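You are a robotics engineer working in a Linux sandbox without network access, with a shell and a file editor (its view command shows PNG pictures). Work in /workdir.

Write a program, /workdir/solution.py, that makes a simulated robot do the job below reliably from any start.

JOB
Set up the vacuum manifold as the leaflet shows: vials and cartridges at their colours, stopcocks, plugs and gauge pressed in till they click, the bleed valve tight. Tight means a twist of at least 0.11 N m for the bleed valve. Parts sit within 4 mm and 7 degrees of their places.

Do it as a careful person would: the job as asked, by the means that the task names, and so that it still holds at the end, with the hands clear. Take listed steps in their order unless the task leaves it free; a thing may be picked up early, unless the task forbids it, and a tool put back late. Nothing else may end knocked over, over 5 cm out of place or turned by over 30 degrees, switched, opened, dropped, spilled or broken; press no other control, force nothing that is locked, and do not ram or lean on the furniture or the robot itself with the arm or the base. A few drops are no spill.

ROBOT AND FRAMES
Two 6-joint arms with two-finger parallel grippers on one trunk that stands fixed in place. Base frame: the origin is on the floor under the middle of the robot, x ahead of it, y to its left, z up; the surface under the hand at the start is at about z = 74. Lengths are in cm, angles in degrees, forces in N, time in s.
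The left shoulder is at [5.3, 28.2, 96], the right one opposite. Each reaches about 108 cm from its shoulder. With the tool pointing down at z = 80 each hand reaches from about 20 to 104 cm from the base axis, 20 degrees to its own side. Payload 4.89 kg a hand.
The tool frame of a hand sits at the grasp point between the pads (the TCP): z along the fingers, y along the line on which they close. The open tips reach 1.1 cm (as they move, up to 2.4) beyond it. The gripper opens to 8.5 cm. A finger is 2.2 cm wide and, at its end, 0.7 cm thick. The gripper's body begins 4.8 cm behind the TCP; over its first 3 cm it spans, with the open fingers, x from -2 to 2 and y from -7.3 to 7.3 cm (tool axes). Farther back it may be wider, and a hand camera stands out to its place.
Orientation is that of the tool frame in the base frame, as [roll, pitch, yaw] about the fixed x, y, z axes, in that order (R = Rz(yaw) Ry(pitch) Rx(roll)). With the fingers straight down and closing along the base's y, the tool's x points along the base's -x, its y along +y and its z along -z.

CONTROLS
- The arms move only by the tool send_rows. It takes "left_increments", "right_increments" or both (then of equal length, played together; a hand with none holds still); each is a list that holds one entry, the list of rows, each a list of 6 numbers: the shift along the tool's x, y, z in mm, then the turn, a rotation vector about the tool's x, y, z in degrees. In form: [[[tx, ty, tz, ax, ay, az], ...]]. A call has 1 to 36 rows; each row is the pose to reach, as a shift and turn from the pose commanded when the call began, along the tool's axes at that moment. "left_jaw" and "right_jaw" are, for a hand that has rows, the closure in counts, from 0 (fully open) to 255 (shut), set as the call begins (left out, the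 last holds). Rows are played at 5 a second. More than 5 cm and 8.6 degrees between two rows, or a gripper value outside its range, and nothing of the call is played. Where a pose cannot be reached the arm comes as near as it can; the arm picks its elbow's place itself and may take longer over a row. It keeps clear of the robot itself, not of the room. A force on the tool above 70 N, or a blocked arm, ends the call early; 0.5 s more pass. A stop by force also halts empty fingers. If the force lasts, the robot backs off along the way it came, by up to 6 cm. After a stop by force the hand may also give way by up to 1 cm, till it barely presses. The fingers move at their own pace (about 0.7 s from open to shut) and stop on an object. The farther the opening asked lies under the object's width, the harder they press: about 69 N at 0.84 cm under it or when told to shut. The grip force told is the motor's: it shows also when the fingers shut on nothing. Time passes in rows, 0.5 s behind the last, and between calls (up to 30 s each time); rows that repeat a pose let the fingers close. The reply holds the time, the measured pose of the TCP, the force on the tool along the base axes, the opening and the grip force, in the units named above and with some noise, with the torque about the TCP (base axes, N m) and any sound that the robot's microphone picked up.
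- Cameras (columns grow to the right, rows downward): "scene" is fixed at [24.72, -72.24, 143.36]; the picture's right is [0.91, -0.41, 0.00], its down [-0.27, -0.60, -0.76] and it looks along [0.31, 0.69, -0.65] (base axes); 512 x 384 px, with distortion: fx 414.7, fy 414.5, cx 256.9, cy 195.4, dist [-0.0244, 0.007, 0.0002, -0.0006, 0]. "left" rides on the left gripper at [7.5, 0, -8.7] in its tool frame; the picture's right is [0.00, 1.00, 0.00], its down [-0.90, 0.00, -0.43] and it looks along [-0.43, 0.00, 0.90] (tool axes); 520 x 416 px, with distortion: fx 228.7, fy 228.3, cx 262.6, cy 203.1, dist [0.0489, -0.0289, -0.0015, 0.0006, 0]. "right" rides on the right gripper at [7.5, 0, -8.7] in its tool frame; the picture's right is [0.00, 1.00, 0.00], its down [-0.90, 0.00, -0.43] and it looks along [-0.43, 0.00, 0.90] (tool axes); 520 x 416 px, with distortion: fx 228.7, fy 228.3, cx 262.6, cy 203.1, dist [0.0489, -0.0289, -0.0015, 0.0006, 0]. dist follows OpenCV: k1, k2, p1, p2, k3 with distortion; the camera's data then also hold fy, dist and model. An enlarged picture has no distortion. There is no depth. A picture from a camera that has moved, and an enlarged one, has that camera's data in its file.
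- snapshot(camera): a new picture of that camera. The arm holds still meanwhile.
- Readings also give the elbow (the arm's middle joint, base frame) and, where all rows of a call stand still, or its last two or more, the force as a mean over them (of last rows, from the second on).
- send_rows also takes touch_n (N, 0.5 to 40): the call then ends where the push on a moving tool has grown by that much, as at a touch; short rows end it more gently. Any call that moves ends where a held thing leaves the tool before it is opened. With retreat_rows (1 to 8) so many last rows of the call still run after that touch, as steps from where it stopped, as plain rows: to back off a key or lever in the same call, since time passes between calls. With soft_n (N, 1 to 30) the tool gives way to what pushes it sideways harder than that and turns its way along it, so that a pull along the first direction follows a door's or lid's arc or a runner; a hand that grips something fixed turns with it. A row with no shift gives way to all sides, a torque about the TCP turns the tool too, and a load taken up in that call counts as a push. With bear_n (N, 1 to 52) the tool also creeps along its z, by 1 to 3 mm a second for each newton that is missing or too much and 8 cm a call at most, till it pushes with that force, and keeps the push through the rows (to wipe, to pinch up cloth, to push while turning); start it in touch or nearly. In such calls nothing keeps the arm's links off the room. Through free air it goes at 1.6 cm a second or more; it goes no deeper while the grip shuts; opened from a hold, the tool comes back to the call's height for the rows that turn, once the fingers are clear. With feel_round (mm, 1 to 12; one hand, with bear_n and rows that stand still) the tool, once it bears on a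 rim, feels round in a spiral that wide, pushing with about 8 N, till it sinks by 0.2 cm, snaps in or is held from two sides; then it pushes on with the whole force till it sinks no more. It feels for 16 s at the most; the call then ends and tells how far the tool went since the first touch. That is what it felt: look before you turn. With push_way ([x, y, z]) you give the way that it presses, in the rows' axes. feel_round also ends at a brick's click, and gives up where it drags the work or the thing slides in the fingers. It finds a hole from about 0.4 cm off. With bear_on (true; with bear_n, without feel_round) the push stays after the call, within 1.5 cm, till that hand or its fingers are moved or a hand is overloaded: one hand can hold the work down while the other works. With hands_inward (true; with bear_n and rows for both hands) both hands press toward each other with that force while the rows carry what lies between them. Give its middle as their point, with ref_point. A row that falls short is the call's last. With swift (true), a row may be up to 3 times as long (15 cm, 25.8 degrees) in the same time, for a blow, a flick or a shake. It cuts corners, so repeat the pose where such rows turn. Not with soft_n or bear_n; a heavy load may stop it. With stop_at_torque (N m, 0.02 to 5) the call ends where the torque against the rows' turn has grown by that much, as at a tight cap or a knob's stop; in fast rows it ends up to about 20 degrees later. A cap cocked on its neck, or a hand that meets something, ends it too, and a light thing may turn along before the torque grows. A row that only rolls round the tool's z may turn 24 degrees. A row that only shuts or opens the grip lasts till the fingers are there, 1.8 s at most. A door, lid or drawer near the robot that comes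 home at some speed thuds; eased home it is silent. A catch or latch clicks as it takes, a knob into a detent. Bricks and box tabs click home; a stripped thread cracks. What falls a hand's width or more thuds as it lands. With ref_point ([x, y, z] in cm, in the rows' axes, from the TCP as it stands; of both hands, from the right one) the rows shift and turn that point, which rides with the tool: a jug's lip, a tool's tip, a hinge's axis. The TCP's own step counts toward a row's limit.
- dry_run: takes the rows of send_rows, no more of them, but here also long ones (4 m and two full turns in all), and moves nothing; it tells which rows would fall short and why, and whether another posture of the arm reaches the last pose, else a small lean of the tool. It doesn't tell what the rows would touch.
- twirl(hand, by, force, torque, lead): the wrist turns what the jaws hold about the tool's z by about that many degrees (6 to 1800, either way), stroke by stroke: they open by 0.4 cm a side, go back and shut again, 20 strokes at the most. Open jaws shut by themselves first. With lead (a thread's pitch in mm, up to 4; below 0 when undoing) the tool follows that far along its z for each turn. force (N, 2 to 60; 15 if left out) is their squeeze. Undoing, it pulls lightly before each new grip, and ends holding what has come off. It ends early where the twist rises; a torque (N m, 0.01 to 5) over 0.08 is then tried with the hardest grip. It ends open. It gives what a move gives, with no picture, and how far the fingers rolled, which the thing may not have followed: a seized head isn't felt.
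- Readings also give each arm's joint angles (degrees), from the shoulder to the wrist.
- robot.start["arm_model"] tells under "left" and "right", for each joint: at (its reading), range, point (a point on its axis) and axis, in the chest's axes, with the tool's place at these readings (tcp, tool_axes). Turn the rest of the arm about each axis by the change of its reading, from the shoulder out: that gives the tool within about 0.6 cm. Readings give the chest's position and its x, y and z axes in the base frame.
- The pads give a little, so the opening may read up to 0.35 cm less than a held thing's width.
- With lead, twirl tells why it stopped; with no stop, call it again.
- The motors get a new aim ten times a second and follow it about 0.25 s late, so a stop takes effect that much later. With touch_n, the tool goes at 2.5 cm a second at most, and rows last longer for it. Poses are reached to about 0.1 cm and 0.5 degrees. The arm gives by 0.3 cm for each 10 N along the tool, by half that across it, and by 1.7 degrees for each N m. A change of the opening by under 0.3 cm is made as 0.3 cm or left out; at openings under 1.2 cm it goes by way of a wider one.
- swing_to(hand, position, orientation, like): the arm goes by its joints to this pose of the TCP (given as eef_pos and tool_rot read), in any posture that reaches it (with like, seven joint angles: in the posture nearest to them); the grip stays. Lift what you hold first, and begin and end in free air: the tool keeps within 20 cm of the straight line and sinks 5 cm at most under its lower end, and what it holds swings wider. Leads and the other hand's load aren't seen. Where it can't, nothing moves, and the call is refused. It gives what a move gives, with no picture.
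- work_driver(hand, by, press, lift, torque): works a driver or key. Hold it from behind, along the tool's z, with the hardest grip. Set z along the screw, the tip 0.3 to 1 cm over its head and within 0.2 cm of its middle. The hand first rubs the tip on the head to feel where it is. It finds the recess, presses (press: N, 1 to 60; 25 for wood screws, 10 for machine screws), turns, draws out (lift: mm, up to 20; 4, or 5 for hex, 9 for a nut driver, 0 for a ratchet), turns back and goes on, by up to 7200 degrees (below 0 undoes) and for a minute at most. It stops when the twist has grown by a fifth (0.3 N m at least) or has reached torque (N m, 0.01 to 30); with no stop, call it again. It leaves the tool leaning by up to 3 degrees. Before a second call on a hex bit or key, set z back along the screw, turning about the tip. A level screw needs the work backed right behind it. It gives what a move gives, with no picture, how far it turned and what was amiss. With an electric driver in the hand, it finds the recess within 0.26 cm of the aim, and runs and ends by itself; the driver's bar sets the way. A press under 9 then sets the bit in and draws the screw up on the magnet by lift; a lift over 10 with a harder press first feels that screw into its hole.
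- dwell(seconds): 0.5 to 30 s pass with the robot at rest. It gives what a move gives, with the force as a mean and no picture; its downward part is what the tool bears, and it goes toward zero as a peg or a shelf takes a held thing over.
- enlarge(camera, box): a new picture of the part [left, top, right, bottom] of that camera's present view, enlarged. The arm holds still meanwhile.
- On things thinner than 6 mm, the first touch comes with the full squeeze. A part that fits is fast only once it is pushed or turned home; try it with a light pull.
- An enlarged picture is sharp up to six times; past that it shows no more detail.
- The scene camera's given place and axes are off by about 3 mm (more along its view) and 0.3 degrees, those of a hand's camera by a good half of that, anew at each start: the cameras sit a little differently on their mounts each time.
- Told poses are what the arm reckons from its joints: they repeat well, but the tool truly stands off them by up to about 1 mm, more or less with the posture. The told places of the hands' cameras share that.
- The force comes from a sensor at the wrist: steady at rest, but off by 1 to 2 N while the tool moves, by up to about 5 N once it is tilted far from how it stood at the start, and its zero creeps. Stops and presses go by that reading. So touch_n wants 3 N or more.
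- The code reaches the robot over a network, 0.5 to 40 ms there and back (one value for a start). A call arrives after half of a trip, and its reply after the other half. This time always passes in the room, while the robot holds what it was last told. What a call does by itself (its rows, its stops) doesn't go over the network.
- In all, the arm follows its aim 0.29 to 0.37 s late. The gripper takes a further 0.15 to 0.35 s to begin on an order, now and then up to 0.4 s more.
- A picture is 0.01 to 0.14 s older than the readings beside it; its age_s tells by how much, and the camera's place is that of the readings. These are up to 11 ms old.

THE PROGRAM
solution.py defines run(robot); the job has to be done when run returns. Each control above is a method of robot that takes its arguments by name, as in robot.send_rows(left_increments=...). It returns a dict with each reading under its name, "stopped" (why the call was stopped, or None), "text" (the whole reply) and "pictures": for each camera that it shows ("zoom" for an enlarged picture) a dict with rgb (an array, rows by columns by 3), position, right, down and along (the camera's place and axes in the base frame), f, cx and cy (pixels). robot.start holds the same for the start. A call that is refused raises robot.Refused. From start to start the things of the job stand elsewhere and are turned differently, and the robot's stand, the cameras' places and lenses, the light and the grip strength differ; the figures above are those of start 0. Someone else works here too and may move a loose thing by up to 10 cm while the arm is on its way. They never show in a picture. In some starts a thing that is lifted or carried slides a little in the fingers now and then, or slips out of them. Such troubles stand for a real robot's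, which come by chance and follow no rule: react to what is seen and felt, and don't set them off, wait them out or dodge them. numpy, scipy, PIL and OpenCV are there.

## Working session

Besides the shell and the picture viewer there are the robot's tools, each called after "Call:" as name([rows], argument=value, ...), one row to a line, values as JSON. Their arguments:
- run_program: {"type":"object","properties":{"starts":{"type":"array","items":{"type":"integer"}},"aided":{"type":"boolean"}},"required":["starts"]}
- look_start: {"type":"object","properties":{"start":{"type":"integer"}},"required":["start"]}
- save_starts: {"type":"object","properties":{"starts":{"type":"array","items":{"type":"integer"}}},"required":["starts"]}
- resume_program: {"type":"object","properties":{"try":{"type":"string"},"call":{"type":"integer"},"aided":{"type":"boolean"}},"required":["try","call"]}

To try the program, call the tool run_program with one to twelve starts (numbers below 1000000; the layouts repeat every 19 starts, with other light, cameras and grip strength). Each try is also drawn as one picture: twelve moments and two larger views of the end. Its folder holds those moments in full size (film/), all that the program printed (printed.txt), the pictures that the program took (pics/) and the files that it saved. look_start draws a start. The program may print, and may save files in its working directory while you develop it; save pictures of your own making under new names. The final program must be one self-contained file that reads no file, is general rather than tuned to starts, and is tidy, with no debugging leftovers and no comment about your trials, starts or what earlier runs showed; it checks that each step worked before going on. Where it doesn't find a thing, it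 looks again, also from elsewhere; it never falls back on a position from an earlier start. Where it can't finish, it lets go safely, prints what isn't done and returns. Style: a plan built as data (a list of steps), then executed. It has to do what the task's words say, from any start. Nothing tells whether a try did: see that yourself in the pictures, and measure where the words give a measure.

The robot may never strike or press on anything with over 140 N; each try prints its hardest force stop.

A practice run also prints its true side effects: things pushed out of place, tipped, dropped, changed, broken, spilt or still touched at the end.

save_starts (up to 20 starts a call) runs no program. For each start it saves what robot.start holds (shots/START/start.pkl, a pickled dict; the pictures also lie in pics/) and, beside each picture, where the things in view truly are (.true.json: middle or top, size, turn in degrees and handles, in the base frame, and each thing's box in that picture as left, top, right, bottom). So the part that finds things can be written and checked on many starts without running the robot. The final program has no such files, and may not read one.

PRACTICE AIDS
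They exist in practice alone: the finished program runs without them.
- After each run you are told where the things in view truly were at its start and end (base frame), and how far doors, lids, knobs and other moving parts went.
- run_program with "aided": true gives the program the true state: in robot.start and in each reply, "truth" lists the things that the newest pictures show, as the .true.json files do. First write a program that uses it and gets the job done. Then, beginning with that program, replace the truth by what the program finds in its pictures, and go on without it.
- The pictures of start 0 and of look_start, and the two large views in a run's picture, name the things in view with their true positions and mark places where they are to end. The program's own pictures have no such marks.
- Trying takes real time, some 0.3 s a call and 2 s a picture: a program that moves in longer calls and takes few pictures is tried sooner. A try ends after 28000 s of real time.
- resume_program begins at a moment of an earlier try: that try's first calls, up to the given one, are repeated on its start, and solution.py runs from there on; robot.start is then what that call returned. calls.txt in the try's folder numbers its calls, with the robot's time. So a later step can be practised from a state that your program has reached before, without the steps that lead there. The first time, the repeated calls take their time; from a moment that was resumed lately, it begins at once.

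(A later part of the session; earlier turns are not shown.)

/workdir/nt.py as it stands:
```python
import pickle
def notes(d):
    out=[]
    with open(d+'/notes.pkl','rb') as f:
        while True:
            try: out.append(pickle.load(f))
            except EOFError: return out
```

```bash
cd /workdir; cat src/a_shapes.py
```

```text
"""Sets up the vacuum manifold with two arms, by the leaflet's steps.

Things are found by fitting the outlines of simple shape models to pictures of
the hand cameras. Lengths are in cm, angles in degrees, forces in N.
"""
import functools
import itertools
from collections import namedtuple

import cv2
import numpy as np
from scipy import ndimage
from scipy.spatial.transform import Rotation

# ---------------------------------------------------------------- geometry

X, Y, Z = np.eye(3)
TABLE = 74.0


def unit(v):
    v = np.asarray(v, float)
    return v / np.maximum(np.linalg.norm(v, axis=-1, keepdims=True), 1e-9)


def turn(axis, degrees):
    return Rotation.from_rotvec(unit(axis) * np.radians(degrees)).as_matrix()


def angle(a, b):
    return float(np.degrees(np.arccos(np.clip(unit(a) @ unit(b), -1, 1))))


def heading(v):
    return float(np.degrees(np.arctan2(v[1], v[0])))


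def wrap(degrees):
    return (degrees + 180) % 360 - 180


def swing(a, b):
    """The smallest rotation that takes direction a to direction b."""
    axis = np.cross(unit(a), unit(b))
    if np.linalg.norm(axis) < 1e-8:
        axis = np.cross(a, X if abs(a[0]) < 0.9 else Y)
    return turn(axis, angle(a, b))


class Pose:
    """A rigid placement: rotation R and origin p."""

    def __init__(self, R=None, p=(0, 0, 0)):
        self.R = np.eye(3) if R is None else np.asarray(R, float)
        self.p = np.asarray(p, float)

    def __matmul__(self, other):
        return Pose(self.R @ other.R, self.R @ other.p + self.p)

    def __call__(self, points):
        return np.asarray(points, float) @ self.R.T + self.p

    def local(self, points):
        return (np.asarray(points, float) - self.p) @ self.R

    def inverse(self):
        return Pose(self.R.T, -self.R.T @ self.p)

    def moved(self, shift):
        return Pose(self.R, self.p + shift)

    def turned(self, R, about):
        return Pose(R @ self.R, R @ (self.p - about) + about)

    def toward(self, other, share):
        spin = Rotation.from_matrix(self.R.T @ other.R).as_rotvec()
        return Pose(self.R @ Rotation.from_rotvec(spin * share).as_matrix(),
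                    self.p + (other.p - self.p) * share)

    def apart(self, other):
        """Distance and angle to another pose."""
        spin = Rotation.from_matrix(self.R.T @ other.R).magnitude()
        return float(np.linalg.norm(other.p - self.p)), float(np.degrees(spin))


# ------------------------------------------------------------ shape models

COLOURS = ("red", "yellow", "green", "blue")
HUES = {"red": (358, 13), "orange": (24, 12), "yellow": (49, 12), "green": (133, 30), "blue": (224, 20)}
PAINTS = ("any", "light", "dark", "colour") + tuple(HUES)

# Paint says how a piece stands out from what is around it; None: it is not looked for.
Box = namedtuple("Box", "x y z paint")
Rod = namedtuple("Rod", "r z paint at", defaults=((0, 0),))
Band = namedtuple("Band", "r z paint at", defaults=((0, 0),))
Disc = namedtuple("Disc", "r z paint at facing", defaults=((0, 0), Z))
Patch = namedtuple("Patch", "x y z paint")


def span(half, middle=0.0):
    return middle - half, middle + half


class Shape:
    """Boxes and upright rods, with bands, discs and patches painted on them."""

    def __init__(self, pieces, step=0.25, face=None):
        self.pieces, self.step, self.face = pieces, step, face
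        boxes = [p for p in pieces if isinstance(p, Box)]
        rods = [p for p in pieces if isinstance(p, Rod)]
        self.boxes = np.array([[b.x, b.y, b.z] for b in boxes], float).reshape(-1, 3, 2)
        self.rods = np.array([[*r.at, r.r, *r.z] for r in rods], float).reshape(-1, 5)
        x, y, r, z0, z1 = self.rods.T
        ends = np.vstack([self.boxes[:, :, 0], self.boxes[:, :, 1], np.c_[x - r, y - r, z0], np.c_[x + r, y + r, z1]])
        self.low, self.high = ends.min(0), ends.max(0)
        self.middle = (self.low + self.high) / 2
        self.reach = np.linalg.norm(self.high - self.low) / 2
        self.sided = [p for p in pieces if isinstance(p, (Rod, Band)) and p.paint]
        self.holes = [p for p in pieces if isinstance(p, Disc) and p.paint == "dark"]
        self.edges = self._edges()
        cores = [np.linspace([*r.at, r.z[0] + 0.1], [*r.at, r.z[1] - 0.1], 4) for r in rods if r.z[1] - r.z[0] > 0.5]
        cores += [np.linspace(np.mean(b[:3], 1) - Y * np.ptp(b.y) * 0.45, np.mean(b[:3], 1) + Y * np.ptp(b.y) * 0.45, 9) for b in boxes]
        self.core = np.vstack(cores)
        self.hull = self.skin(0.3 if self.reach < 5 else 3.0)

    def _edges(self):
        """Points on the edges: place, tangent, the two faces' normals, paint and length."""
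        rows = []

        def add(points, tangent, face_a, face_b, paint, length, mark):
            n = len(points)
            columns = [np.broadcast_to(c, (n, 3)) for c in (points, tangent, face_a, face_b)]
            rows.append(np.column_stack(columns + [np.tile([PAINTS.index(paint), length / n, mark], (n, 1))]))

        def line(a, b, face_a, face_b, paint, mark=0):
            length = np.linalg.norm(b - a)
            n = max(2, round(length / self.step))
            add(a + np.outer((np.arange(n) + 0.5) / n, b - a), unit(b - a), face_a, face_b, paint, length, mark)

        def circle(piece, z, face, mark):
            n = max(12, round(2 * np.pi * piece.r / min(self.step, 0.3)))
            a = np.arange(n) * 2 * np.pi / n
            out = np.c_[np.cos(a), np.sin(a), np.zeros(n)]
            faces = (face, out) if isinstance(piece, Disc) else (out, face)
            add(out * piece.r + [*piece.at, z], np.cross(Z, out), *faces, piece.paint, 2 * np.pi * piece.r, mark)

        for piece in self.pieces:
            if piece.paint is None:
                continue
            if isinstance(piece, Disc):
                circle(piece, piece.z, piece.facing, 1)
            elif isinstance(piece, (Rod, Band)):
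                for z, face in zip(piece.z, (-Z, Z)):
                    circle(piece, z, face, int(isinstance(piece, Band)))
            elif isinstance(piece, Patch):
                (x0, x1), (y0, y1) = piece.x, piece.y
                corners = np.array([[x0, y0, piece.z], [x1, y0, piece.z], [x1, y1, piece.z], [x0, y1, piece.z]], float)
                for i, out in enumerate((-Y, X, Y, -X)):
                    line(corners[i], corners[(i + 1) % 4], Z, out, piece.paint, 1)
            else:
                limits = np.array(piece[:3], float)
                for k, s, t in itertools.product(range(3), (0, 1), (0, 1)):
                    i, j = (k + 1) % 3, (k + 2) % 3
                    ends = np.zeros((2, 3))
                    ends[:, k], ends[:, i], ends[:, j] = limits[k], limits[i, s], limits[j, t]
                    line(*ends, np.eye(3)[i] * (2 * s - 1), np.eye(3)[j] * (2 * t - 1), piece.paint)
        return np.vstack(rows) if rows else np.zeros((0, 15))

    def outline(self, eye):
        """The edges seen from eye, as rows of place, tangent, outward direction, paint and length."""
        e = self.edges
        sight = unit(eye - e[:, :3])
        facing, sees_b = (sight * e[:, 6:9]).sum(1), (sight * e[:, 9:12]).sum(1) > 0
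        mark = e[:, 14] > 0
        outward = e[:, 9:12] + e[:, 6:9] * ~mark[:, None]
        lengths = e[:, 13] * np.where(mark, np.minimum(facing / 0.3, 1), 1)
        raised = 0.2 * e[:, 6:9] * mark[:, None]
        rows = [np.c_[e[:, :6], outward, e[:, 12], lengths, raised][np.where(mark, facing > 0.08, (facing > 0) != sees_b)]]
        for piece in self.sided:
            dx, dy = eye[0] - piece.at[0], eye[1] - piece.at[1]
            distance = np.hypot(dx, dy)
            if distance > piece.r * 1.05:
                length = piece.z[1] - piece.z[0]
                n = max(2, round(length / min(self.step, 0.3)))
                a = np.repeat(np.arctan2(dy, dx) + np.arccos(piece.r / distance) * np.array([-1, 1]), n)
                side = np.zeros((2 * n, 14))
                side[:, 6], side[:, 7], side[:, 5] = np.cos(a), np.sin(a), 1
                side[:, :2] = side[:, 6:8] * piece.r + piece.at
                side[:, 2] = np.tile(piece.z[0] + (np.arange(n) + 0.5) * length / n, 2)
                side[:, 9:11] = PAINTS.index(piece.paint), length / n
                rows.append(side)
        rows = np.vstack(rows)
        return rows[~self.hides(rows[:, :3] + rows[:, 11:], eye, -0.04)]

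    def hides(self, points, eye, grow=0.0):
        """Which points the shape, grown by so much, hides from eye."""
        ray = eye - points
        ray = np.where(np.abs(ray) < 1e-9, 1e-9, ray)[:, None]
        start = points[:, None]
        a = (self.boxes[:, :, 0] - grow - start) / ray
        b = (self.boxes[:, :, 1] + grow - start) / ray
        enter, leave = np.minimum(a, b).max(2), np.maximum(a, b).min(2)
        hidden = ((enter < leave) & (leave > 0) & (enter < 1)).any(1)
        if len(self.rods):
            off = start[..., :2] - self.rods[:, :2]
            flat = (ray[..., :2] ** 2).sum(2)
            nearest = -(off * ray[..., :2]).sum(2) / flat
            inside = nearest ** 2 - ((off ** 2).sum(2) - (self.rods[:, 2] + grow) ** 2) / flat
            half = np.sqrt(np.maximum(inside, 0))
            a = (self.rods[:, 3] - grow - start[..., 2]) / ray[..., 2]
            b = (self.rods[:, 4] + grow - start[..., 2]) / ray[..., 2]
            enter = np.maximum(nearest - half, np.minimum(a, b))
            leave = np.minimum(nearest + half, np.maximum(a, b))
            hidden |= ((enter < leave) & (leave > 0) & (enter < 1)).any(1)
        return hidden

    def distance(self, points):
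        """The signed distance of points from the shape."""
        points = points[:, None]
        box = np.maximum(self.boxes[:, :, 0] - points, points - self.boxes[:, :, 1])
        radial = np.linalg.norm(points[..., :2] - self.rods[:, :2], axis=2) - self.rods[:, 2]
        rod = np.stack([radial, np.maximum(self.rods[:, 3] - points[..., 2], points[..., 2] - self.rods[:, 4])], 2)
        solid = np.hstack([np.linalg.norm(np.maximum(d, 0), axis=2) + np.minimum(d.max(2), 0) for d in (box, rod)]).min(1)
        for hole in self.holes:
            inside = hole.r + 0.1 - np.linalg.norm(points[:, 0, :2] - hole.at, axis=1)
            solid = np.maximum(solid, np.minimum(inside, points[:, 0, 2]))
        return solid

    def skin(self, step):
        """Points all over the surface."""
        def spaced(low, high):
            return np.linspace(low, high, max(2, int(np.ceil((high - low) / step)) + 1))

        points = []
        for limits in self.boxes:
            grid = np.stack(np.meshgrid(*[spaced(*pair) for pair in limits]), 3).reshape(-1, 3)
            points.append(grid[((grid == limits[:, 0]) | (grid == limits[:, 1])).any(1)])
        for x, y, r, z0, z1 in self.rods:
            a = np.linspace(0, 2 * np.pi, max(8, int(2 * np.pi * r / step)), endpoint=False)
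            points += [np.c_[x + r * np.cos(a), y + r * np.sin(a), np.full(len(a), z)] for z in spaced(z0, z1)]
        return np.vstack(points)


PITCH = 3.2
LEAFLET_LEAN, LEAFLET_FOOT = 31, 0.75
SLOTS = (-2 * PITCH, -PITCH, PITCH, 2 * PITCH)
END_SLOTS = (-3 * PITCH, 3 * PITCH)
PLATE_TOP, TANK_TOP = 0.98, 10.0
VALVE_PORT, GAUGE_PORT = np.array([-2.8, -16.7, 5.0]), np.array([2.8, -16.7, 5.0])
LID_UNDERSIDE, LID_TOP, LID_PORT = 0.8, 1.68, 2.3
CARRIER_FLOOR, CARRIER_TOP = 0.38, 4.18


def tank_shape(tank_x=3.6, tank_y=12.2, wall=0.6, plate_x=5.22, plate_y0=-19.07, plate_y1=13.02, plate_z=PLATE_TOP,
               block_x=4.58, block_y=-16.7, block_w=1.69, block_z=4.4, port_x=2.8, port_z=5.0, port_r=0.92,
               hole_r=0.42, patch_x=-3.81, patch_y=1.2):
    pieces = [Box(span(plate_x), (plate_y0, plate_y1), (0, plate_z), None), Patch(span(plate_x), (plate_y0, plate_y1), plate_z, "light"),
              Box(span(block_x), span(block_w, block_y), (plate_z, block_z), "blue"),
              Box(span(0.5), (block_y, -tank_y), (2.2, 3.2), None)]
    for s in (-1, 1):
        pieces += [Box(span(wall / 2, s * (tank_x - wall / 2)), span(tank_y), (plate_z, TANK_TOP), None),
                   Box(span(tank_x), span(wall / 2, s * (tank_y - wall / 2)), (plate_z, TANK_TOP), None),
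                   Rod(port_r, (block_z, port_z), None, (s * port_x, block_y)),
                   Disc(port_r, port_z, "light", (s * port_x, block_y))]
    pieces += [Patch((-plate_x, patch_x), span(patch_y, y), plate_z, "colour") for y in SLOTS]
    return Shape(pieces, 0.3, Patch(span(block_x), span(block_w, block_y), block_z, "blue"))


def lid_shape(x=3.9, y=12.5, z0=LID_UNDERSIDE, z1=LID_TOP, port_z=LID_PORT, port_r=0.7, hole_r=0.26, hole_z=1.9, knob_r=0.85, knob_z=4.3):
    pieces = [Box(span(x), span(y), (z0, z1), None), Patch(span(x), span(y), z1, "light"),
              Box(span(2.9), span(11.4), (0, z0), None), Rod(knob_r, (z1, knob_z), "blue")]
    for at in SLOTS + END_SLOTS:
        pieces += [Rod(port_r, (z1, port_z), "any", (0, at))]
    return Shape(pieces, 0.6, pieces[1])


def carrier_shape(x=2.85, y=11.45, z=CARRIER_FLOOR, top_x=1.8, top_y=8.5, top_z=CARRIER_TOP, hole_r=0.97, knob_r=0.68, knob_z=8.6):
    pieces = [Box(span(x), span(y), (0, z), None), Patch(span(x), span(y), z, "light"),
              Box(span(top_x), span(top_y), (z, top_z), None), Patch(span(top_x), span(top_y), top_z, "any"),
              Rod(knob_r, (top_z, knob_z), "blue")]
    return Shape(pieces + [Disc(hole_r, top_z, "dark", (0, at)) for at in SLOTS], 0.6, pieces[1])


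def rack_shape(holes, pitch, y, top, hole_r, x=2.0, foot_x=2.79, foot_z=0.4, sheet=0.5):
    pieces = [Box(span(foot_x), span(y), (0, foot_z), None), Patch(span(foot_x), span(y), foot_z, "light"),
              Box(span(x), span(y), (top - sheet, top), None), Patch(span(x), span(y), top, "any")]
    pieces += [Box(span(x), span(0.2, s * (y - 0.2)), (foot_z, top - sheet), None) for s in (-1, 1)]
    pieces += [Disc(hole_r, top, "dark", (0, (i - (holes - 1) / 2) * pitch)) for i in range(holes)]
    return Shape(pieces, 0.6, pieces[3])


def cartridge_shape(colour, tip=1.0, r=0.78, band0=3.52, band1=6.52, flange_r=1.01, top=7.3, packing=2.4, bore=0.65):
    return Shape([Rod(0.24, (0, tip), "light"), Rod(r, (tip, packing), "light"), Rod(r, (packing, top - 0.15), None),
                  Band(r + 0.01, (band0, band1), colour), Rod(flange_r, (top - 0.15, top), "light"), Disc(bore, top, "any")])


def vial_shape(colour, r=0.87, band0=4.38, band1=7.15, top=7.4, bore=0.72):
    return Shape([Rod(r, (0, top), None), Band(r + 0.01, (band0, band1), colour), Disc(r + 0.02, top, "light"), Disc(bore, top, "any")])


def stopcock_shape(stem=2.13, stem_r=0.25, r=0.65, top=4.7, lever_x=1.23, lever_y=0.26, lever0=2.42, lever1=4.06):
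    return Shape([Rod(stem_r, (0, stem), "light"), Rod(r, (stem, top), "light"), Disc(r, top, "any"), Disc(0.26, top - 0.15, "any"),
                  Box((0.6, lever_x), span(lever_y), (lever0, lever1), "orange")], 0.2)


def plug_shape(stem=1.22, stem_r=0.25, r=0.69, top=3.2):
    return Shape([Rod(stem_r, (0, stem), "dark"), Rod(r, (stem, 3.03), "dark"), Rod(0.56, (3.03, top), None), Disc(0.56, top, "any")], 0.2)


def gauge_shape(stem=1.4, stem_r=0.33, neck=2.45, neck_r=0.7, r=2.06, rim=4.1, top=4.27, dial_r=1.91):
    return Shape([Rod(stem_r, (0, stem), "any"), Rod(neck_r, (stem, neck), "any"), Rod(r, (neck, rim), "any"),
                  Rod(dial_r, (rim, top), None), Disc(dial_r, top, "light"), Disc(0.15, top, "any"), Disc(r, neck, "light", facing=-Z),
                  Disc(neck_r, stem, "any", facing=-Z), Disc(stem_r, 0, "any", facing=-Z)], 0.3)


def valve_shape(stem=1.0, stem_r=0.36, neck=1.78, neck_r=0.6, r=1.29, top=3.03):
    return Shape([Rod(stem_r, (0, stem), "any"), Rod(neck_r, (stem, neck), "any"), Rod(r, (neck, top), "red")], 0.2)


def leaflet_shape(y=21.0, z=29.7):
    sheet = Box((0, 0.3), span(y), (LEAFLET_FOOT, LEAFLET_FOOT + z), "light")
    return Shape([sheet, Box((0.02, 3), span(y - 0.1), (0, z), None)], 1.0, Patch((0.38, 0.39), span(y), 0.65, "light"))


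SHAPES = {
    "leaflet": leaflet_shape(), "tank": tank_shape(), "lid": lid_shape(), "carrier": carrier_shape(),
    "vial rack": rack_shape(4, 4.4, 9.4, 3.6, 0.88), "cartridge rack": rack_shape(4, 4.4, 9.4, 1.78, 0.29),
    "stopcock rack": rack_shape(4, 4.4, 9.4, 2.97, 0.29), "plug rack": rack_shape(2, 4.4, 5.0, 1.98, 0.29),
    "gauge rack": rack_shape(2, 6.5, 7.1, 2.2, 0.44),
    "stopcock": stopcock_shape(), "plug": plug_shape(), "gauge": gauge_shape(), "valve": valve_shape(),
    **{f"{c} cartridge": cartridge_shape(c) for c in COLOURS}, **{f"{c} vial": vial_shape(c) for c in COLOURS},
}


class Thing:
    """A shape at a pose. A small part's origin is its tip, and its z axis points to its head."""

    def __init__(self, name, pose, shape=None):
        self.name, self.pose, self.shape = name, pose, shape or SHAPES[name]
        self.kind = name.split()[-1]
        self.match = self.score = self.seen = 0.0
        self.looked_at_by, self.fast = None, False

    def at(self, pose):
        return Thing(self.name, pose, self.shape)

    @property
    def middle(self):
        return self.pose(self.shape.middle)

    @property
    def axis(self):
        return self.pose.R[:, 2]

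    def hides(self, points, eye, grow=0.0):
        return self.shape.hides(self.pose.local(points), self.pose.local(eye), grow)

    def distance(self, points):
        return self.shape.distance(self.pose.local(points))
```

```bash
cd /workdir; cat src/b_vision.py src/c_search.py
```

```text
# ------------------------------------------------------------------ seeing

def ramp(values, low, high):
    return np.clip((values - low) / (high - low), 0, 1)


def sample(image, at):
    """Interpolates an image at an array of (column, row) places."""
    flat = np.asarray(at, np.float32).reshape(-1, at.shape[-2], 2)
    out = cv2.remap(image, flat, None, cv2.INTER_LINEAR, borderMode=cv2.BORDER_REPLICATE)
    return out.reshape(at.shape[:-1] + image.shape[2:])


class View:
    """An undistorted picture with its camera's pose and the things that block its sight."""

    def __init__(self, picture, camera, balance=(1, 1, 1), blocks=()):
        self.picture, self.camera, self.blocks = picture, camera, list(blocks)
        self.f, self.centre = picture["f"], np.array([picture["cx"], picture["cy"]])
        self.raw, self.balance = picture["rgb"], np.float32(balance)
        self.size = np.array(self.raw.shape[1::-1])
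        self.image = cv2.GaussianBlur(self.raw * self.balance / np.float32(255), (0, 0), 0.7)
        self._maps = {}

    def balanced(self, balance):
        return View(self.picture, self.camera, balance, self.blocks)

    @property
    def eye(self):
        return self.camera.p

    def project(self, points):
        local = self.camera.local(points)
        return local[..., :2] / np.maximum(local[..., 2:], 0.1) * self.f + self.centre

    def scale(self, point):
        """Pixels for each cm at that point."""
        return self.f / max(self.camera.local(point)[2], 1.0)

    def shows(self, at, border=3):
        return ((at > border) & (at < self.size - 1 - border)).all(-1)

    def map(self, paint):
        """How much each pixel has of a paint; for light, dark and any, a measure of brightness."""
        if paint not in self._maps:
            if paint in ("any", "light", "dark"):
                value = np.log(self.image.min(2) * 0.5 + self.image.mean(2) * 0.5 + 0.04) * 2.5
                self._maps[paint] = -value if paint == "dark" else value
            else:
                hue, saturation, bright = cv2.split(cv2.cvtColor(self.image, cv2.COLOR_RGB2HSV))
                value = ramp(saturation * bright / (bright + 0.04), 0.2, 0.45)
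                if paint != "colour":
                    middle, width = HUES[paint]
                    value = value * ramp(np.abs(wrap(hue - middle)), width * 1.4, width * 0.7)
                self._maps[paint] = value.astype(np.float32)
        return self._maps[paint]

    def outline(self, thing, others=()):
        """The thing's edges in sight: points, their pixels, outward normals there, paints and lengths."""
        rows = thing.shape.outline(thing.pose.local(self.eye))
        points = thing.pose(rows[:, :3])
        at = self.project(points)
        keep = self.shows(at)
        sight = self.eye - thing.middle
        for other in itertools.chain(self.blocks, others):
            off = other.middle - thing.middle
            aside = np.linalg.norm(off - sight * np.clip(off @ sight / (sight @ sight), 0, 1))
            if aside < other.shape.reach + thing.shape.reach and keep.any():
                keep[keep] = ~other.hides(points[keep], self.eye, 0.1 if other in self.blocks else -0.03)
        rows, points, at = rows[keep], points[keep], at[keep]
        tangent = (self.project(points + 0.01 * rows[:, 3:6] @ thing.pose.R.T) - at) * 100
        outward = self.project(points + 0.01 * rows[:, 6:9] @ thing.pose.R.T) - at
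        normal = unit(tangent[:, ::-1] * [1, -1])
        normal *= np.where((normal * outward).sum(1) < 0, -1, 1)[:, None]
        lengths = rows[:, 10] * np.linalg.norm(tangent, axis=1) / self.scale(thing.middle)
        return points, at, normal, rows[:, 9].astype(int), lengths

    def contrast(self, inside, outside, paints):
        """From 0 to 1, how much the pairs of places look like the two sides of an edge of these paints."""
        result = np.zeros(inside.shape[:-1], np.float32)
        for index in np.unique(paints):
            rows, paint = paints == index, PAINTS[index]
            step = sample(self.map(paint), inside[rows]) - sample(self.map(paint), outside[rows])
            if paint in ("any", "light", "dark"):
                step = np.abs(step) if paint == "any" else np.maximum(step, -0.25 * step)
                step = step ** 2 / (step ** 2 + (0.35 if paint == "dark" else 0.22) ** 2)
            result[rows] = np.clip(step, 0, 1)
        return result

    def find_edges(self, at, normal, paints, reach):
        """Along each normal, the offset in pixels of the likeliest edge within reach, and its strength."""
        offsets = np.arange(-int(reach) - 3, int(reach) + 4, dtype=float)
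        line = at[:, None] + offsets[:, None] * normal[:, None]
        beside = (normal[:, ::-1] * [1, -1])[:, None]
        profile = sum(sample(self.image, line + k * beside) for k in (-1.2, 0, 1.2)) / 3
        slope = np.linalg.norm(profile[:, 2:] - profile[:, :-2], axis=2)
        before, here, after = slope[:, :-2], slope[:, 1:-1], slope[:, 2:]
        strength = self.contrast(line[:, :-4] - 0.5 * normal[:, None], line[:, 4:] + 0.5 * normal[:, None], paints)
        strength *= (here >= before) & (here > after)
        best = np.argmax(strength * np.sqrt(here) * np.exp(-(offsets[2:-2] / (reach + 1)) ** 2), 1)
        pick = np.arange(len(at)), best
        curve = np.minimum(before[pick] - 2 * here[pick] + after[pick], -1e-6)
        return offsets[2:-2][best] + np.clip((before[pick] - after[pick]) / (2 * curve), -0.5, 0.5), strength[pick]


FREE = (1.0, 1.0, 1.0, 20, 20, 20)
UPRIGHT = (1.0, 1.0, 1.0, 0.3, 0.3, 20)
LEVEL = (1.0, 1.0, 0.15, 0.1, 0.1, 20)


def fit(thing, views, others=(), slack=FREE, reaches=(0.4, 0.25, 0.15, 0.1, 0.08), frame=np.eye(3), pivot=None):
    """The thing, moved so that its outline lies on the edges in the views.

    slack says how far its pivot, or else its middle, may move along the frame's axes, and how far it may turn about them.
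    """
    prior, pivot = thing.pose, thing.shape.middle if pivot is None else pivot
    axes = np.kron(np.eye(2), frame)
    stiffness = axes @ np.diag(1 / np.r_[slack[:3], np.radians(slack[3:])] ** 2) @ axes.T
    for reach in reaches:
        rows, offsets, weights, centre = [], [], [], thing.pose(pivot)
        for view in views:
            points, at, normal, paints, lengths = view.outline(thing, others)
            if len(points) < 4:
                continue
            pixels = max(reach * view.scale(thing.middle), 1.5)
            offset, strength = view.find_edges(at, normal, paints, pixels)
            local = view.camera.local(points)
            across = np.c_[normal, -(normal * local[:, :2]).sum(1) / local[:, 2]] @ view.camera.R.T
            rows.append(np.c_[across, np.cross(points - centre, across)])
            offsets.append(offset * local[:, 2] / view.f)
            weights.append(strength * lengths / (0.02 ** 2 + (0.6 * local[:, 2] / view.f) ** 2))
        if not rows:
            break
        rows, offsets, weights = np.vstack(rows), np.hstack(offsets), np.hstack(weights)
        away = np.r_[centre - prior(pivot), Rotation.from_matrix(thing.pose.R @ prior.R.T).as_rotvec()]
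        step = np.zeros(6)
        for width in (0.8, 0.5, 0.35):
            weighted = rows.T * (weights / (1 + ((offsets - rows @ step) / (reach * width)) ** 2) ** 2)
            step = np.linalg.solve(weighted @ rows + stiffness, weighted @ offsets - stiffness @ away)
        thing = thing.at(thing.pose.turned(Rotation.from_rotvec(step[3:]).as_matrix(), centre).moved(step[:3]))
    return rate(thing, views, others)


def rate(thing, views, others=()):
    """Sets the thing's match, the share of its outline that the views bear out, and its score, the weight of it."""
    found = seen = whole = 0.0
    for view in views:
        whole += view.outline(thing)[4].sum()
        points, at, normal, paints, lengths = view.outline(thing, others)
        if len(points) >= 4:
            near = max(0.05 * view.scale(thing.middle), 1.1)
            offset, strength = view.find_edges(at, normal, paints, near * 1.5)
            found += (lengths * strength * np.exp(-(offset / (1.4 * near)) ** 4)).sum()
            seen += lengths.sum()
    thing.match, thing.score, thing.seen = found / max(seen, 0.55 * whole, 1.0), found - 0.3 * seen, seen
    return thing


def slide(thing, views, shifts, others=(), gap=0.14):
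    """A rough score of the thing for each of these shifts."""
    scores = np.zeros(len(shifts))
    for view in views:
        points, at, normal, paints, lengths = view.outline(thing, others)
        if len(points) >= 4:
            moved = at[:, None] + (view.project(thing.middle + shifts) - view.project(thing.middle))
            across = normal[:, None] * gap * view.scale(thing.middle)
            scores += lengths @ (view.contrast(moved - across, moved + across, paints) - 0.3)
    return scores


def grid(*ranges):
    """All combinations of the values from -half to half, for each (half, step)."""
    return np.array(list(itertools.product(*[np.arange(-half, half + 1e-6, step) for half, step in ranges])))


# --------------------------------------------------------------- searching

class Chart:
    """A grid on a level plane under the views, onto which their pictures are laid."""

    def __init__(self, views, cell):
        corners = []
        for view in views:
            rays = np.c_[(np.array([[0, 0], [0, 1], [1, 0], [1, 1]]) * view.size - view.centre) / view.f, np.ones(4)]
            rays = rays @ view.camera.R.T
            corners.append(view.eye + rays * (view.eye[2] - TABLE) / np.maximum(-rays[:, 2:], 0.5))
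        corners = np.vstack(corners)[:, :2]
        self.views, self.cell, self.origin = views, cell, corners.min(0)
        self.size = tuple(int(n) for n in np.ceil(np.ptp(corners, axis=0) / cell))

    def lay(self, view, image, z):
        """The image as it falls on the plane at height z (rows along y), and the part that it covers."""
        plane = np.c_[X * self.cell, Y * self.cell, np.r_[self.origin, z] - view.eye]
        lens = np.array([[view.f, 0, view.centre[0]], [0, view.f, view.centre[1]], [0, 0, 1]])
        warp, flags = lens @ view.camera.R.T @ plane, cv2.INTER_LINEAR | cv2.WARP_INVERSE_MAP
        return (cv2.warpPerspective(image, warp, self.size, flags=flags, borderMode=cv2.BORDER_REPLICATE),
                cv2.warpPerspective(np.ones(image.shape[:2], np.float32), warp, self.size, flags=flags))

    def mean(self, images, z, doubt=0.3):
        laid = [self.lay(view, image, z) for view, image in zip(self.views, images)]
        return sum(image * covered for image, covered in laid) / (sum(covered for _, covered in laid) + doubt)

    def grain(self, z):
        """The direction of edges on the plane, as the cosine and sine of twice their normal's angle."""
        total, count = 0, 0.3
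        for view in self.views:
            smooth = cv2.GaussianBlur(np.log(view.image + 0.05), (0, 0), 0.8)
            image, covered = self.lay(view, smooth, z)
            gx, gy = (cv2.Sobel(image, cv2.CV_32F, *order) / 4 for order in ((1, 0), (0, 1)))
            xx, yy, xy = (gx * gx).mean(2), (gy * gy).mean(2), (gx * gy).mean(2)
            total, count = total + np.stack([xx - yy, 2 * xy]) * covered / (xx + yy + 0.08 ** 2), count + covered
        return total / count

    def peaks(self, scores, apart, floor, most):
        """The best local maxima of a map or a stack of maps: their indices, and their places on the plane."""
        size = int(apart / self.cell) * 2 + 1
        found = np.argwhere((scores == ndimage.maximum_filter(scores, size)) & (scores > floor))
        found = found[np.argsort(-scores[tuple(found.T)])][:most]
        return [(tuple(index), self.origin + index[:-3:-1] * self.cell) for index in found]


def rectangles(chart, face, most):
    """Poses at which a shape's level face, a rectangle, fits the edges in the chart."""
    (x0, x1), (y0, y1) = face.x, face.y
    half = np.array([x1 - x0, y1 - y0]) / 2
    grain = chart.grain(TABLE + face.z)
    radius = int(np.linalg.norm(half) / chart.cell) + 3
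    cells = np.stack(np.meshgrid(*[np.arange(-radius, radius + 1) * chart.cell] * 2), 2)
    yaws = np.arange(-90, 90, 3)
    scores = []
    for yaw in yaws:
        off = np.abs(cells @ turn(Z, yaw)[:2, :2]) - half
        sides = np.exp(-(off / 0.25) ** 2) * (off[..., ::-1] < 0) / np.sqrt(half[::-1])
        template = np.float32((sides[..., 0] - sides[..., 1]) / sides.sum())
        aligned = np.float32(grain[0] * np.cos(np.radians(2 * yaw)) + grain[1] * np.sin(np.radians(2 * yaw)))
        scores.append(cv2.filter2D(aligned, -1, template, borderType=cv2.BORDER_CONSTANT))
    scores = np.array(scores)
    best, yaw_at = scores.max(0), yaws[scores.argmax(0)]
    if face.paint in HUES:
        paint = chart.mean([view.map(face.paint) for view in chart.views], TABLE + face.z)
        best = best * cv2.GaussianBlur(paint, (0, 0), half.min() / chart.cell)
    middle = np.array([x0 + x1, y0 + y1, 0]) / 2
    poses = []
    for index, place in chart.peaks(best, 1.0, 0.02, most):
        for flip in (0, 180) if abs(middle[1]) > 1 else (0,):
            R = turn(Z, yaw_at[index] + flip)
            poses.append(Pose(R, np.r_[place, TABLE] - R @ middle))
    return poses


def overlap(a, b):
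    """Whether two things would have to reach into each other."""
    if np.linalg.norm(a.middle - b.middle) > a.shape.reach + b.shape.reach:
        return False
    small, large = sorted((a, b), key=lambda thing: thing.shape.reach)
    return large.distance(small.pose(small.shape.core)).min() < 0.02


def choose(candidates, wanted, others, least, weight=0.6):
    """The best candidates that leave each other room, as many of each name as wanted."""
    chosen = []
    for thing in sorted(candidates, key=lambda c: -c.match * c.score):
        if (thing.match > least and thing.score > weight * min(thing.shape.reach, 5)
                and sum(c.name == thing.name for c in chosen) < wanted[thing.name]
                and not any(overlap(thing, other) for other in [*chosen, *others])):
            chosen.append(thing)
    return chosen


def find_large(names, views, others=()):
    """Finds those of the named things that stand level on the table."""
    chart = Chart(views, 0.2)
    candidates = []
    for name in names:
        for pose in rectangles(chart, SHAPES[name].face, 4):
            thing = Thing(name, pose)
            if not any(overlap(thing, other) for other in others):
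                candidates.append(fit(thing, views, others, LEVEL))
    return choose(candidates, dict.fromkeys(names, 1), others, 0.35)


def find_leaflet(tank, views):
    """The leaflet leans back behind the tank; it is found by its foot."""
    chart = Chart(views, 0.2)
    behind = lambda place: tank.pose.local(place)[0] > 12
    candidates = []
    for pose in rectangles(chart, SHAPES["leaflet"].face, 12):
        if behind(pose.p) and angle(pose.R[:, 0], tank.pose.R[:, 0]) < 45:
            thing = Thing("leaflet", pose @ Pose(turn(Y, LEAFLET_LEAN)))
            shifts = grid((1.0, 0.25), (4.0, 0.25), (0, 1)) @ pose.R.T
            thing = thing.at(thing.pose.moved(shifts[slide(thing, views, shifts, gap=0.3).argmax()]))
            candidates.append(fit(thing, views, (), (1, 1, 0.2, 0.3, 0.3, 5), (0.8, 0.5, 0.3, 0.2, 0.1), frame=pose.R))
    return choose(candidates, {"leaflet": 1}, (), 0.3)


MARKS = {"stopcock": ((0.9, 0, 3.0), 0.4), "plug": ((0, 0, 2.2), 0.4), "valve": ((0, 0, 2.4), 0.4),
         "gauge": ((0, 0, 3.5), 1.4), "vial": ((0, 0, 5.5), 0.6), "cartridge": ((0, 0, 4.9), 0.6)}


def paint_of(name):
    return {"stopcock": "orange", "valve": "red", "plug": "dark", "gauge": "detail"}.get(name, name.split()[0])


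def spots(view, paint, known):
    """The places in a view that stand out by a paint, or by edges that no known thing has: strength and direction."""
    cm = view.scale(np.r_[view.eye[:2], TABLE])
    light = view.map("light")
    if paint == "detail":
        covered = np.zeros(light.shape, np.uint8)
        for thing in known:
            cv2.fillConvexPoly(covered, cv2.convexHull(np.int32(view.project(thing.pose(thing.shape.hull)))), 1)
        gx, gy = (cv2.Sobel(light, cv2.CV_32F, *order) / 4 for order in ((1, 0), (0, 1)))
        weight = (1 - cv2.dilate(covered, np.ones((int(0.8 * cm) | 1,) * 2))) / (gx * gx + gy * gy + 0.2 ** 2)
        xx, yy, xy = (cv2.GaussianBlur(np.float32(a * b * weight), (0, 0), 1.4 * cm, borderType=cv2.BORDER_CONSTANT)
                      for a, b in ((gx, gx), (gy, gy), (gx, gy)))
        image = 4 * (xx + yy - np.hypot(xx - yy, 2 * xy))
    elif paint == "dark":
        bar = np.ones((1, int(3.8 * cm) | 1), np.uint8)
        around = np.minimum(*(cv2.morphologyEx(light, cv2.MORPH_CLOSE, kernel) for kernel in (bar, bar.T)))
        image = ramp(np.minimum(around, np.percentile(light, 60)) - light, 0.6, 2.0) * (1 - view.map("colour"))
        image = cv2.GaussianBlur(np.float32(image), (0, 0), 0.5 * cm) ** 2
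    else:
        image = cv2.GaussianBlur(view.map(paint), (0, 0), 0.4 * cm)
    peaks = np.argwhere((image == ndimage.maximum_filter(image, int(1.5 * cm) | 1)) & (image > 0.1))
    return [(image[row, column], view.camera.R @ unit(np.r_[([column, row] - view.centre) / view.f, 1]))
            for row, column in peaks if view.shows(np.array([column, row]), 0.5 * cm)]


def attitudes(kind, tilts):
    """Rotations in which a part may rest, with its axis tilted so far from the vertical."""
    result = []
    for tilt in tilts:
        upright = tilt in (0, 180)
        rolls = (0,) if kind != "stopcock" else range(0, 360, 30) if upright else (-70, 70, 180)
        result += [turn(Z, yaw) @ turn(Y, tilt) @ turn(Z, roll)
                   for yaw in ((0,) if upright else range(0, 360, 15)) for roll in rolls]
    return result


def best_of(name, poses, shifts, views, others):
    """The part, fitted from those of the poses that suit the views best."""
    thing = Thing(name, poses[0])
    views = sorted((v for v in views if v.shows(v.project(thing.middle), 10)),
                   key=lambda v: np.linalg.norm(v.eye - thing.middle))[:5]
    others = [o for o in others if o.distance(thing.middle[None])[0] < 12]
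    ranked = []
    for pose in poses:
        scores = slide(thing.at(pose), views, shifts, others)
        ranked.append((scores.max(), pose.moved(shifts[scores.argmax()])))
    ranked.sort(key=lambda pair: -pair[0])
    fitted = [fit(thing.at(pose), views, others, UPRIGHT if abs(pose.R[2, 2]) > 0.99 else FREE, (0.3, 0.2, 0.12, 0.08))
              for _, pose in ranked[:3]]
    return [t for t in fitted if t.pose(t.shape.hull)[:, 2].min() > TABLE - 0.4]


def on_ray(name, eye, ray, floor, stances, views, others):
    """Candidates for a part over the floor whose marked piece lies on the ray from eye."""
    kind = name.split()[-1]
    mark, wide = MARKS[kind]
    poses = []
    for tilts, lift in stances:
        for R in attitudes(kind, tilts):
            height = floor + lift + (R @ mark)[2] - (SHAPES[name].hull @ R[2]).min()
            poses.append(Pose(R, eye + ray * (height - eye[2]) / ray[2] - R @ mark))
    shifts = grid((wide, 0.2), (wide, 0.2), (0.5, 0.5)) @ np.array([X, Y, ray / ray[2]])
    return best_of(name, poses, shifts, views, others)


def floor_on(eye, ray, things):
    """The height at which a ray ends on the lid or on the table; None if one of the things is in the way."""
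    floor = TABLE
    for lid in things:
        top = lid.pose(Z * LID_TOP)[2]
        if lid.name == "lid" and lid.distance((eye + ray * (top - eye[2]) / ray[2])[None])[0] < 0.2:
            floor = top
    end = (eye + ray * (floor + 0.4 - eye[2]) / ray[2])[None]
    return None if any(thing.hides(end, eye, 0.3)[0] for thing in things) else floor


def standing(name, foot, rise, views, others):
    """Candidates for a part that stands in a hole, with its tip at the foot or up to so much above it."""
    poses = [Pose(R, foot + Z * rise / 2) for R in attitudes(name.split()[-1], (0,))]
    return best_of(name, poses, grid((0.15, 0.15), (0.15, 0.15), (rise / 2, 0.2)), views, others)


def rack_of(name):
    return name.split()[-1].replace("valve", "gauge") + " rack"


def rack_floor(name):
    """How high above the table the tip of a part is that stands in its rack."""
    return {"valve": 1.0, "gauge": 0.8, "vial": 0.5}.get(name.split()[-1], 0.75)


def find_tucked(name, views, others):
    """Finds a part that lies along a rack, half under its top, where its marked piece may be hidden."""
    candidates, shifts = [], grid((0.2, 0.2), (2.2, 0.2), (0, 1))
    turns = [turn(Y, 19) @ turn(X, tilt) for tilt in (90, -90)]
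    for rack, side, y in itertools.product([o for o in others if o.kind == "rack"], (0, 180), (-6, -2, 2, 6)):
        if abs(y) < rack.shape.high[1] - 1:
            poses = [rack.pose @ Pose(turn(Z, side)) @ Pose(R, (x, y, 1.05) - R @ (Z * SHAPES[name].middle))
                     for R in turns for x in (-1.9, -2.3, -2.7)]
            candidates += best_of(name, poses, shifts @ rack.pose.R.T, views, others)
    return choose(candidates, {name: 1}, others, 0.62, 2.0)


USUAL = (((0, 90, 180), 0.4),)
UNUSUAL = (((30, 55, 72, 108, 125, 155), 0.4), ((0, 72, 90, 108), 1.8), ((90,), 3.2))


def find_small(wanted, views, others, holes=()):
    """Finds small parts: in their racks, in the other holes given, or however they rest; wanted says how many of each."""
    holes = [*holes, *[(name, rack.pose([*hole.at, 0.45]), 0.4) for name in wanted for rack in others
                       if rack.name == rack_of(name) for hole in rack.shape.holes]]
    candidates = [thing for name, foot, rise in holes if name in wanted for thing in standing(name, foot, rise, views, others)]
    found = choose(candidates, wanted, others, 0.45, 1.2)

    def missing():
        return {name: count - sum(t.name == name for t in found) for name, count in wanted.items()}

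    solid = [o for o in others if o.kind != "rack"]
    for paint in dict.fromkeys(paint_of(name) for name in wanted):
        rays = sorted(((strength, view.eye, ray) for view in views for strength, ray in spots(view, paint, [*others, *found])),
                      key=lambda r: -r[0])
        for stances, patience in ((USUAL, 12), (UNUSUAL, 4)):
            for _, eye, ray in rays:
                names = [name for name, count in missing().items() if count and paint_of(name) == paint]
                if names and patience and (floor := floor_on(eye, ray, solid + found)):
                    new = [t for name in names for t in on_ray(name, eye, ray, floor, stances, views, [*others, *found])]
                    sure = choose(new, missing(), [*others, *found], 0.62, 2.0)[:1]
                    found, candidates, patience = found + sure, candidates + new, patience - (not sure)
    if missing().get("stopcock"):
        found += find_tucked("stopcock", views, [*others, *found])
    return found + choose(candidates, missing(), [*others, *found], 0.42)
```

```bash
cd /workdir; cat t_run.py t_why.py t_plan.py dev.py tr.py; ls runs | tail -20; nproc
```

```text
from dev import *
def views(d,sl,side=None):
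    V=[]
    for f in sorted(glob.glob(d+'/pics/*zoom.png'))[sl]:
        p=load(f); V.append(View(p,ortho_R(told(p))))
    return V
from nt import notes
def calibrated(d):
    """views of a run with the program's own camera poses, by the constant told error"""
    N=notes(d); P=[load(f) for f in sorted(glob.glob(d+'/pics/*zoom.png'))]; out={}
    for n in N:
        for k,p in enumerate(P):
            if np.allclose(p['position'],n['pic']['position'],atol=.006) and abs(p['f']-n['pic']['f'])<.1 and abs(p['cx']-n['pic']['cx'])<.1: out[n['n']]=(n,View(p,Pose(*n['cam']),n['bal']),k)
    return out
from dev import *
import pickle
class R: start=pickle.load(open('shots/0/start.pkl','rb'))
def bench_of(s):
    A=[Thing(n,Pose(r,p)) for n,r,p in pickle.load(open(f'v/all{s}.pkl','rb'))]
    b=Bench(R); b.loose=[t for t in A if t.name in PARTS]; b.fixed=[t for t in A if t.name not in PARTS]
    for t in A:
        low=t.pose(t.shape.hull)[:,2].min()
        if low<74.2 and t.name!='leaflet': t.pose=t.pose.moved(Z*(74-low))
    b.area=cv2.convexHull(np.float32([t.pose.p[:2] for t in A])); return b
def draw(b,c,half=7,k=16):
    im=np.full((2*half*k,2*half*k,3),255,np.uint8)
    for t in sorted(b.things(),key=lambda t:-t.shape.reach):
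        P=t.pose(t.shape.skin(.15 if t.shape.reach<5 else .4)); P=P[np.argsort(P[:,2])]
        for p in P:
            u,v=int((c[1]-p[1]+half)*k),int((c[0]-p[0]+half)*k)
            h=min(1,(p[2]-74)/3.2)
            col=(int(200-150*h),)*3 if t.shape.reach>5 else (0,int(200-150*h),255) if t.kind=='stopcock' else (255,int(200-150*h),0)
            cv2.circle(im,(u,v),2 if t.shape.reach<5 else 4,col,-1)
    return im
if __name__=='__main__':
  ims=[]
  for s in map(int,sys.argv[1:]):
    b=bench_of(s); tank=b.fixed[0]
    b.loose=[t for t in b.loose if t.kind in('plug','stopcock','cartridge','gauge','valve')]
    for part in b.loose:
        if abs(part.axis[2])>.97: continue
        arm=b.arms_for(part.middle)[0]; things=[t for t in b.things(part) if t.kind not in('gauge','valve') or part.kind in('gauge','valve')]
        o=feasible(arm,part,grasps(part,SLANTS),things); t0=time.time(); o=o if len(o)>5 else o+feasible(arm,part,pinches(part),things,0); print(s,part.kind,len(o),'%.1f %.0fs w%.1f'%(o[0].cost,time.time()-t0,o[0].width) if o else '',end=' | ') if time.time()-t0>.1 else 0; ok=[g for g in o if way_out(arm,part,g,things)] if len(o)<12 else o
        if not ok:
            im=draw(b,part.middle); cv2.putText(im,f'{s} {part.kind} {len(o)} t{angle(part.axis,Z):.0f}',(2,14),0,.5,(0,0,0),1); cv2.rectangle(im,(0,0),(223,223),(0,0,0)); ims.append(im)
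  sheet(ims,6)
from dev import *
import pickle
class R: start=pickle.load(open('shots/0/start.pkl','rb'))
def desc(p):
    t=p.part.pose@p.grasp.pose; g=p.goal.pose@p.grasp.pose
    return '%s %s(%.0f)%s c%.1f sl%.0f %.0f>%.0f ex%d'%(p.arm.side[0],p.part.name,angle(p.part.axis,Z),'' if p.goal.final else ' REST(%.0f)'%angle(p.goal.pose.R[:,2],Z),p.cost,angle(p.grasp.pose.R[:,2],-Z),angle(t.R[:,2],-Z),angle(g.R[:,2],-Z),len(p.exit))
for s in map(int,sys.argv[1:]):
    A=[Thing(n,Pose(r,p)) for n,r,p in pickle.load(open(f'v/all{s}.pkl','rb'))]
    b=Bench(R); b.loose=[t for t in A if t.name in PARTS]; b.fixed=[t for t in A if t.name not in PARTS]
    for t in A:   # rest on table
        low=t.pose(t.shape.hull)[:,2].min()
        if low<74.2 and t.name!='leaflet': t.pose=t.pose.moved(Z*(74-low))
    b.area=cv2.convexHull(np.float32([t.pose.p[:2] for t in A])); out=[]; t0=time.time()
    for step in {s_.label:s_ for s_ in build_plan(dict(zip(COLOURS[::-1],SLOTS)))}.values():
        for k in range(4):
            parts=[t for t in b.loose if t.name==step.part]; t1=time.time()
            if not parts: out.append(step.part+' missing'); break
            try: p=plan_move(b,step,parts)
            except Trouble as e: out.append('!!!'+str(e)); break
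            if not p.goal.final or p.cost>1.3 or s==0 or time.time()-t1>8 or p.arm.sign*p.part.middle[1]<-10: out.append(desc(p)+' %.0fs'%(time.time()-t1))
            p.part.pose=p.goal.pose; b.detours=0 if p.goal.final else b.detours+1
            if p.goal.final:
                if p.part.name in LARGE: p.part.pose=Pose(b.fixed[0].pose.R,p.goal.pose.p)
                b.settle(p.part,step.label); break
        if not b.named(step.base): break
        if out and (out[-1].startswith('!!!') or out[-1].endswith('missing')):
            b.fixed.append(Thing(step.part,b.named(step.base)[0].pose@Pose(turn(Z,180),step.seat))); b.loose=[t for t in b.loose if t not in parts[:1]]; out[-1]+='.'; out.append('')
    print(s,'%.0fs'%(time.time()-t0),' | '.join(out),flush=True)
import glob, json, sys, time, os
_src=''.join(open(f).read() for f in sorted(glob.glob('/workdir/src/[a-z]_*.py')))
exec(compile(_src,'/workdir/v/all.py','exec')); open('/workdir/v/all.py','w').write(_src)
from dv import load
np.set_printoptions(precision=2,suppress=True,linewidth=200)
def told(d): return Pose(np.c_[d['right'],d['down'],d['along']],d['position'])
def ortho_R(P):
    u,_,v=np.linalg.svd(P.R); return Pose(u@v,P.p)
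def overlay(view,things,s=2,others=False,gamma=1.0):
    im=cv2.resize(view.raw[:,:,::-1],None,fx=s,fy=s,interpolation=cv2.INTER_CUBIC); im=(255*(im/255.)**gamma).astype(np.uint8)
    for t in things:
        _,at,n,pa,_=view.outline(t,[o for o in things if o is not t] if others else ())
        for a in at: cv2.circle(im,tuple(np.round(((a+.5)*s-.5)*16).astype(int)),10,(255,0,255),-1,cv2.LINE_AA,4)
    return im
def crop(view,things,centre,half,size=300,gamma=1.0):
    c=view.project(centre); h=half*view.scale(centre); s=size/(2*h)
    M=np.array([[s,0,size/2-s*c[0]],[0,s,size/2-s*c[1]]])
    im=cv2.warpAffine(view.raw[:,:,::-1],M,(size,size),flags=cv2.INTER_CUBIC); im=(255*(im/255.)**gamma).astype(np.uint8)
    for t in things:
        _,at,n,pa,_=view.outline(t,[o for o in things if o is not t])
        for a in at: cv2.circle(im,tuple(np.round((M@np.r_[a,1])*16).astype(int)),12,(255,0,255),-1,cv2.LINE_AA,4)
    return im
def sheet(ims,cols,out='/workdir/v/a.png'):
    h=max(i.shape[0] for i in ims); w=max(i.shape[1] for i in ims); M=np.zeros((-(-len(ims)//cols)*h,cols*w,3),np.uint8)
    for k,i in enumerate(ims): M[(k//cols)*h:(k//cols)*h+i.shape[0],(k%cols)*w:(k%cols)*w+i.shape[1]]=i
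    cv2.imwrite(out,M)
def truth(s):
    T={}
    for c in ['scene','right','left']:
        for t in json.load(open(f'/workdir/shots/{s}/pics/000_{c}.true.json'))['things']: T[(t['name'],tuple(t['centre']))]=t
    return list(T.values())
import json,pickle,sys
for s in map(int,sys.argv[1:]):
    T={}
    for c in ['scene','right','left']:
        for t in json.load(open(f'shots/{s}/pics/000_{c}.true.json'))['things']:
            T[(t['name'],tuple(t.get('centre',t.get('top',[]))))]=t
    d=pickle.load(open(f'shots/{s}/start.pkl','rb'))
    print('== start',s,d['left_eef_pos'],d['right_eef_pos'],d['chest position'])
    for k in sorted(T):
        t=T[k]
        print(' ',t['name'][:22],t['centre'],t['yaw'],t['tilt'],t['foot_top_z'],{a:b for a,b in t.items() if a not in('name','centre','yaw','tilt','foot_top_z','box','size')} or '')
011_start3
011_start8
012_start0
012_start11
012_start12
012_start8
013_start11
014_start0
014_start12
014_start14
014_start3
015_start14
016_start13
016_start2
016_start4
016_start6
017_start1
017_start17
017_start21
017_start25
2
```

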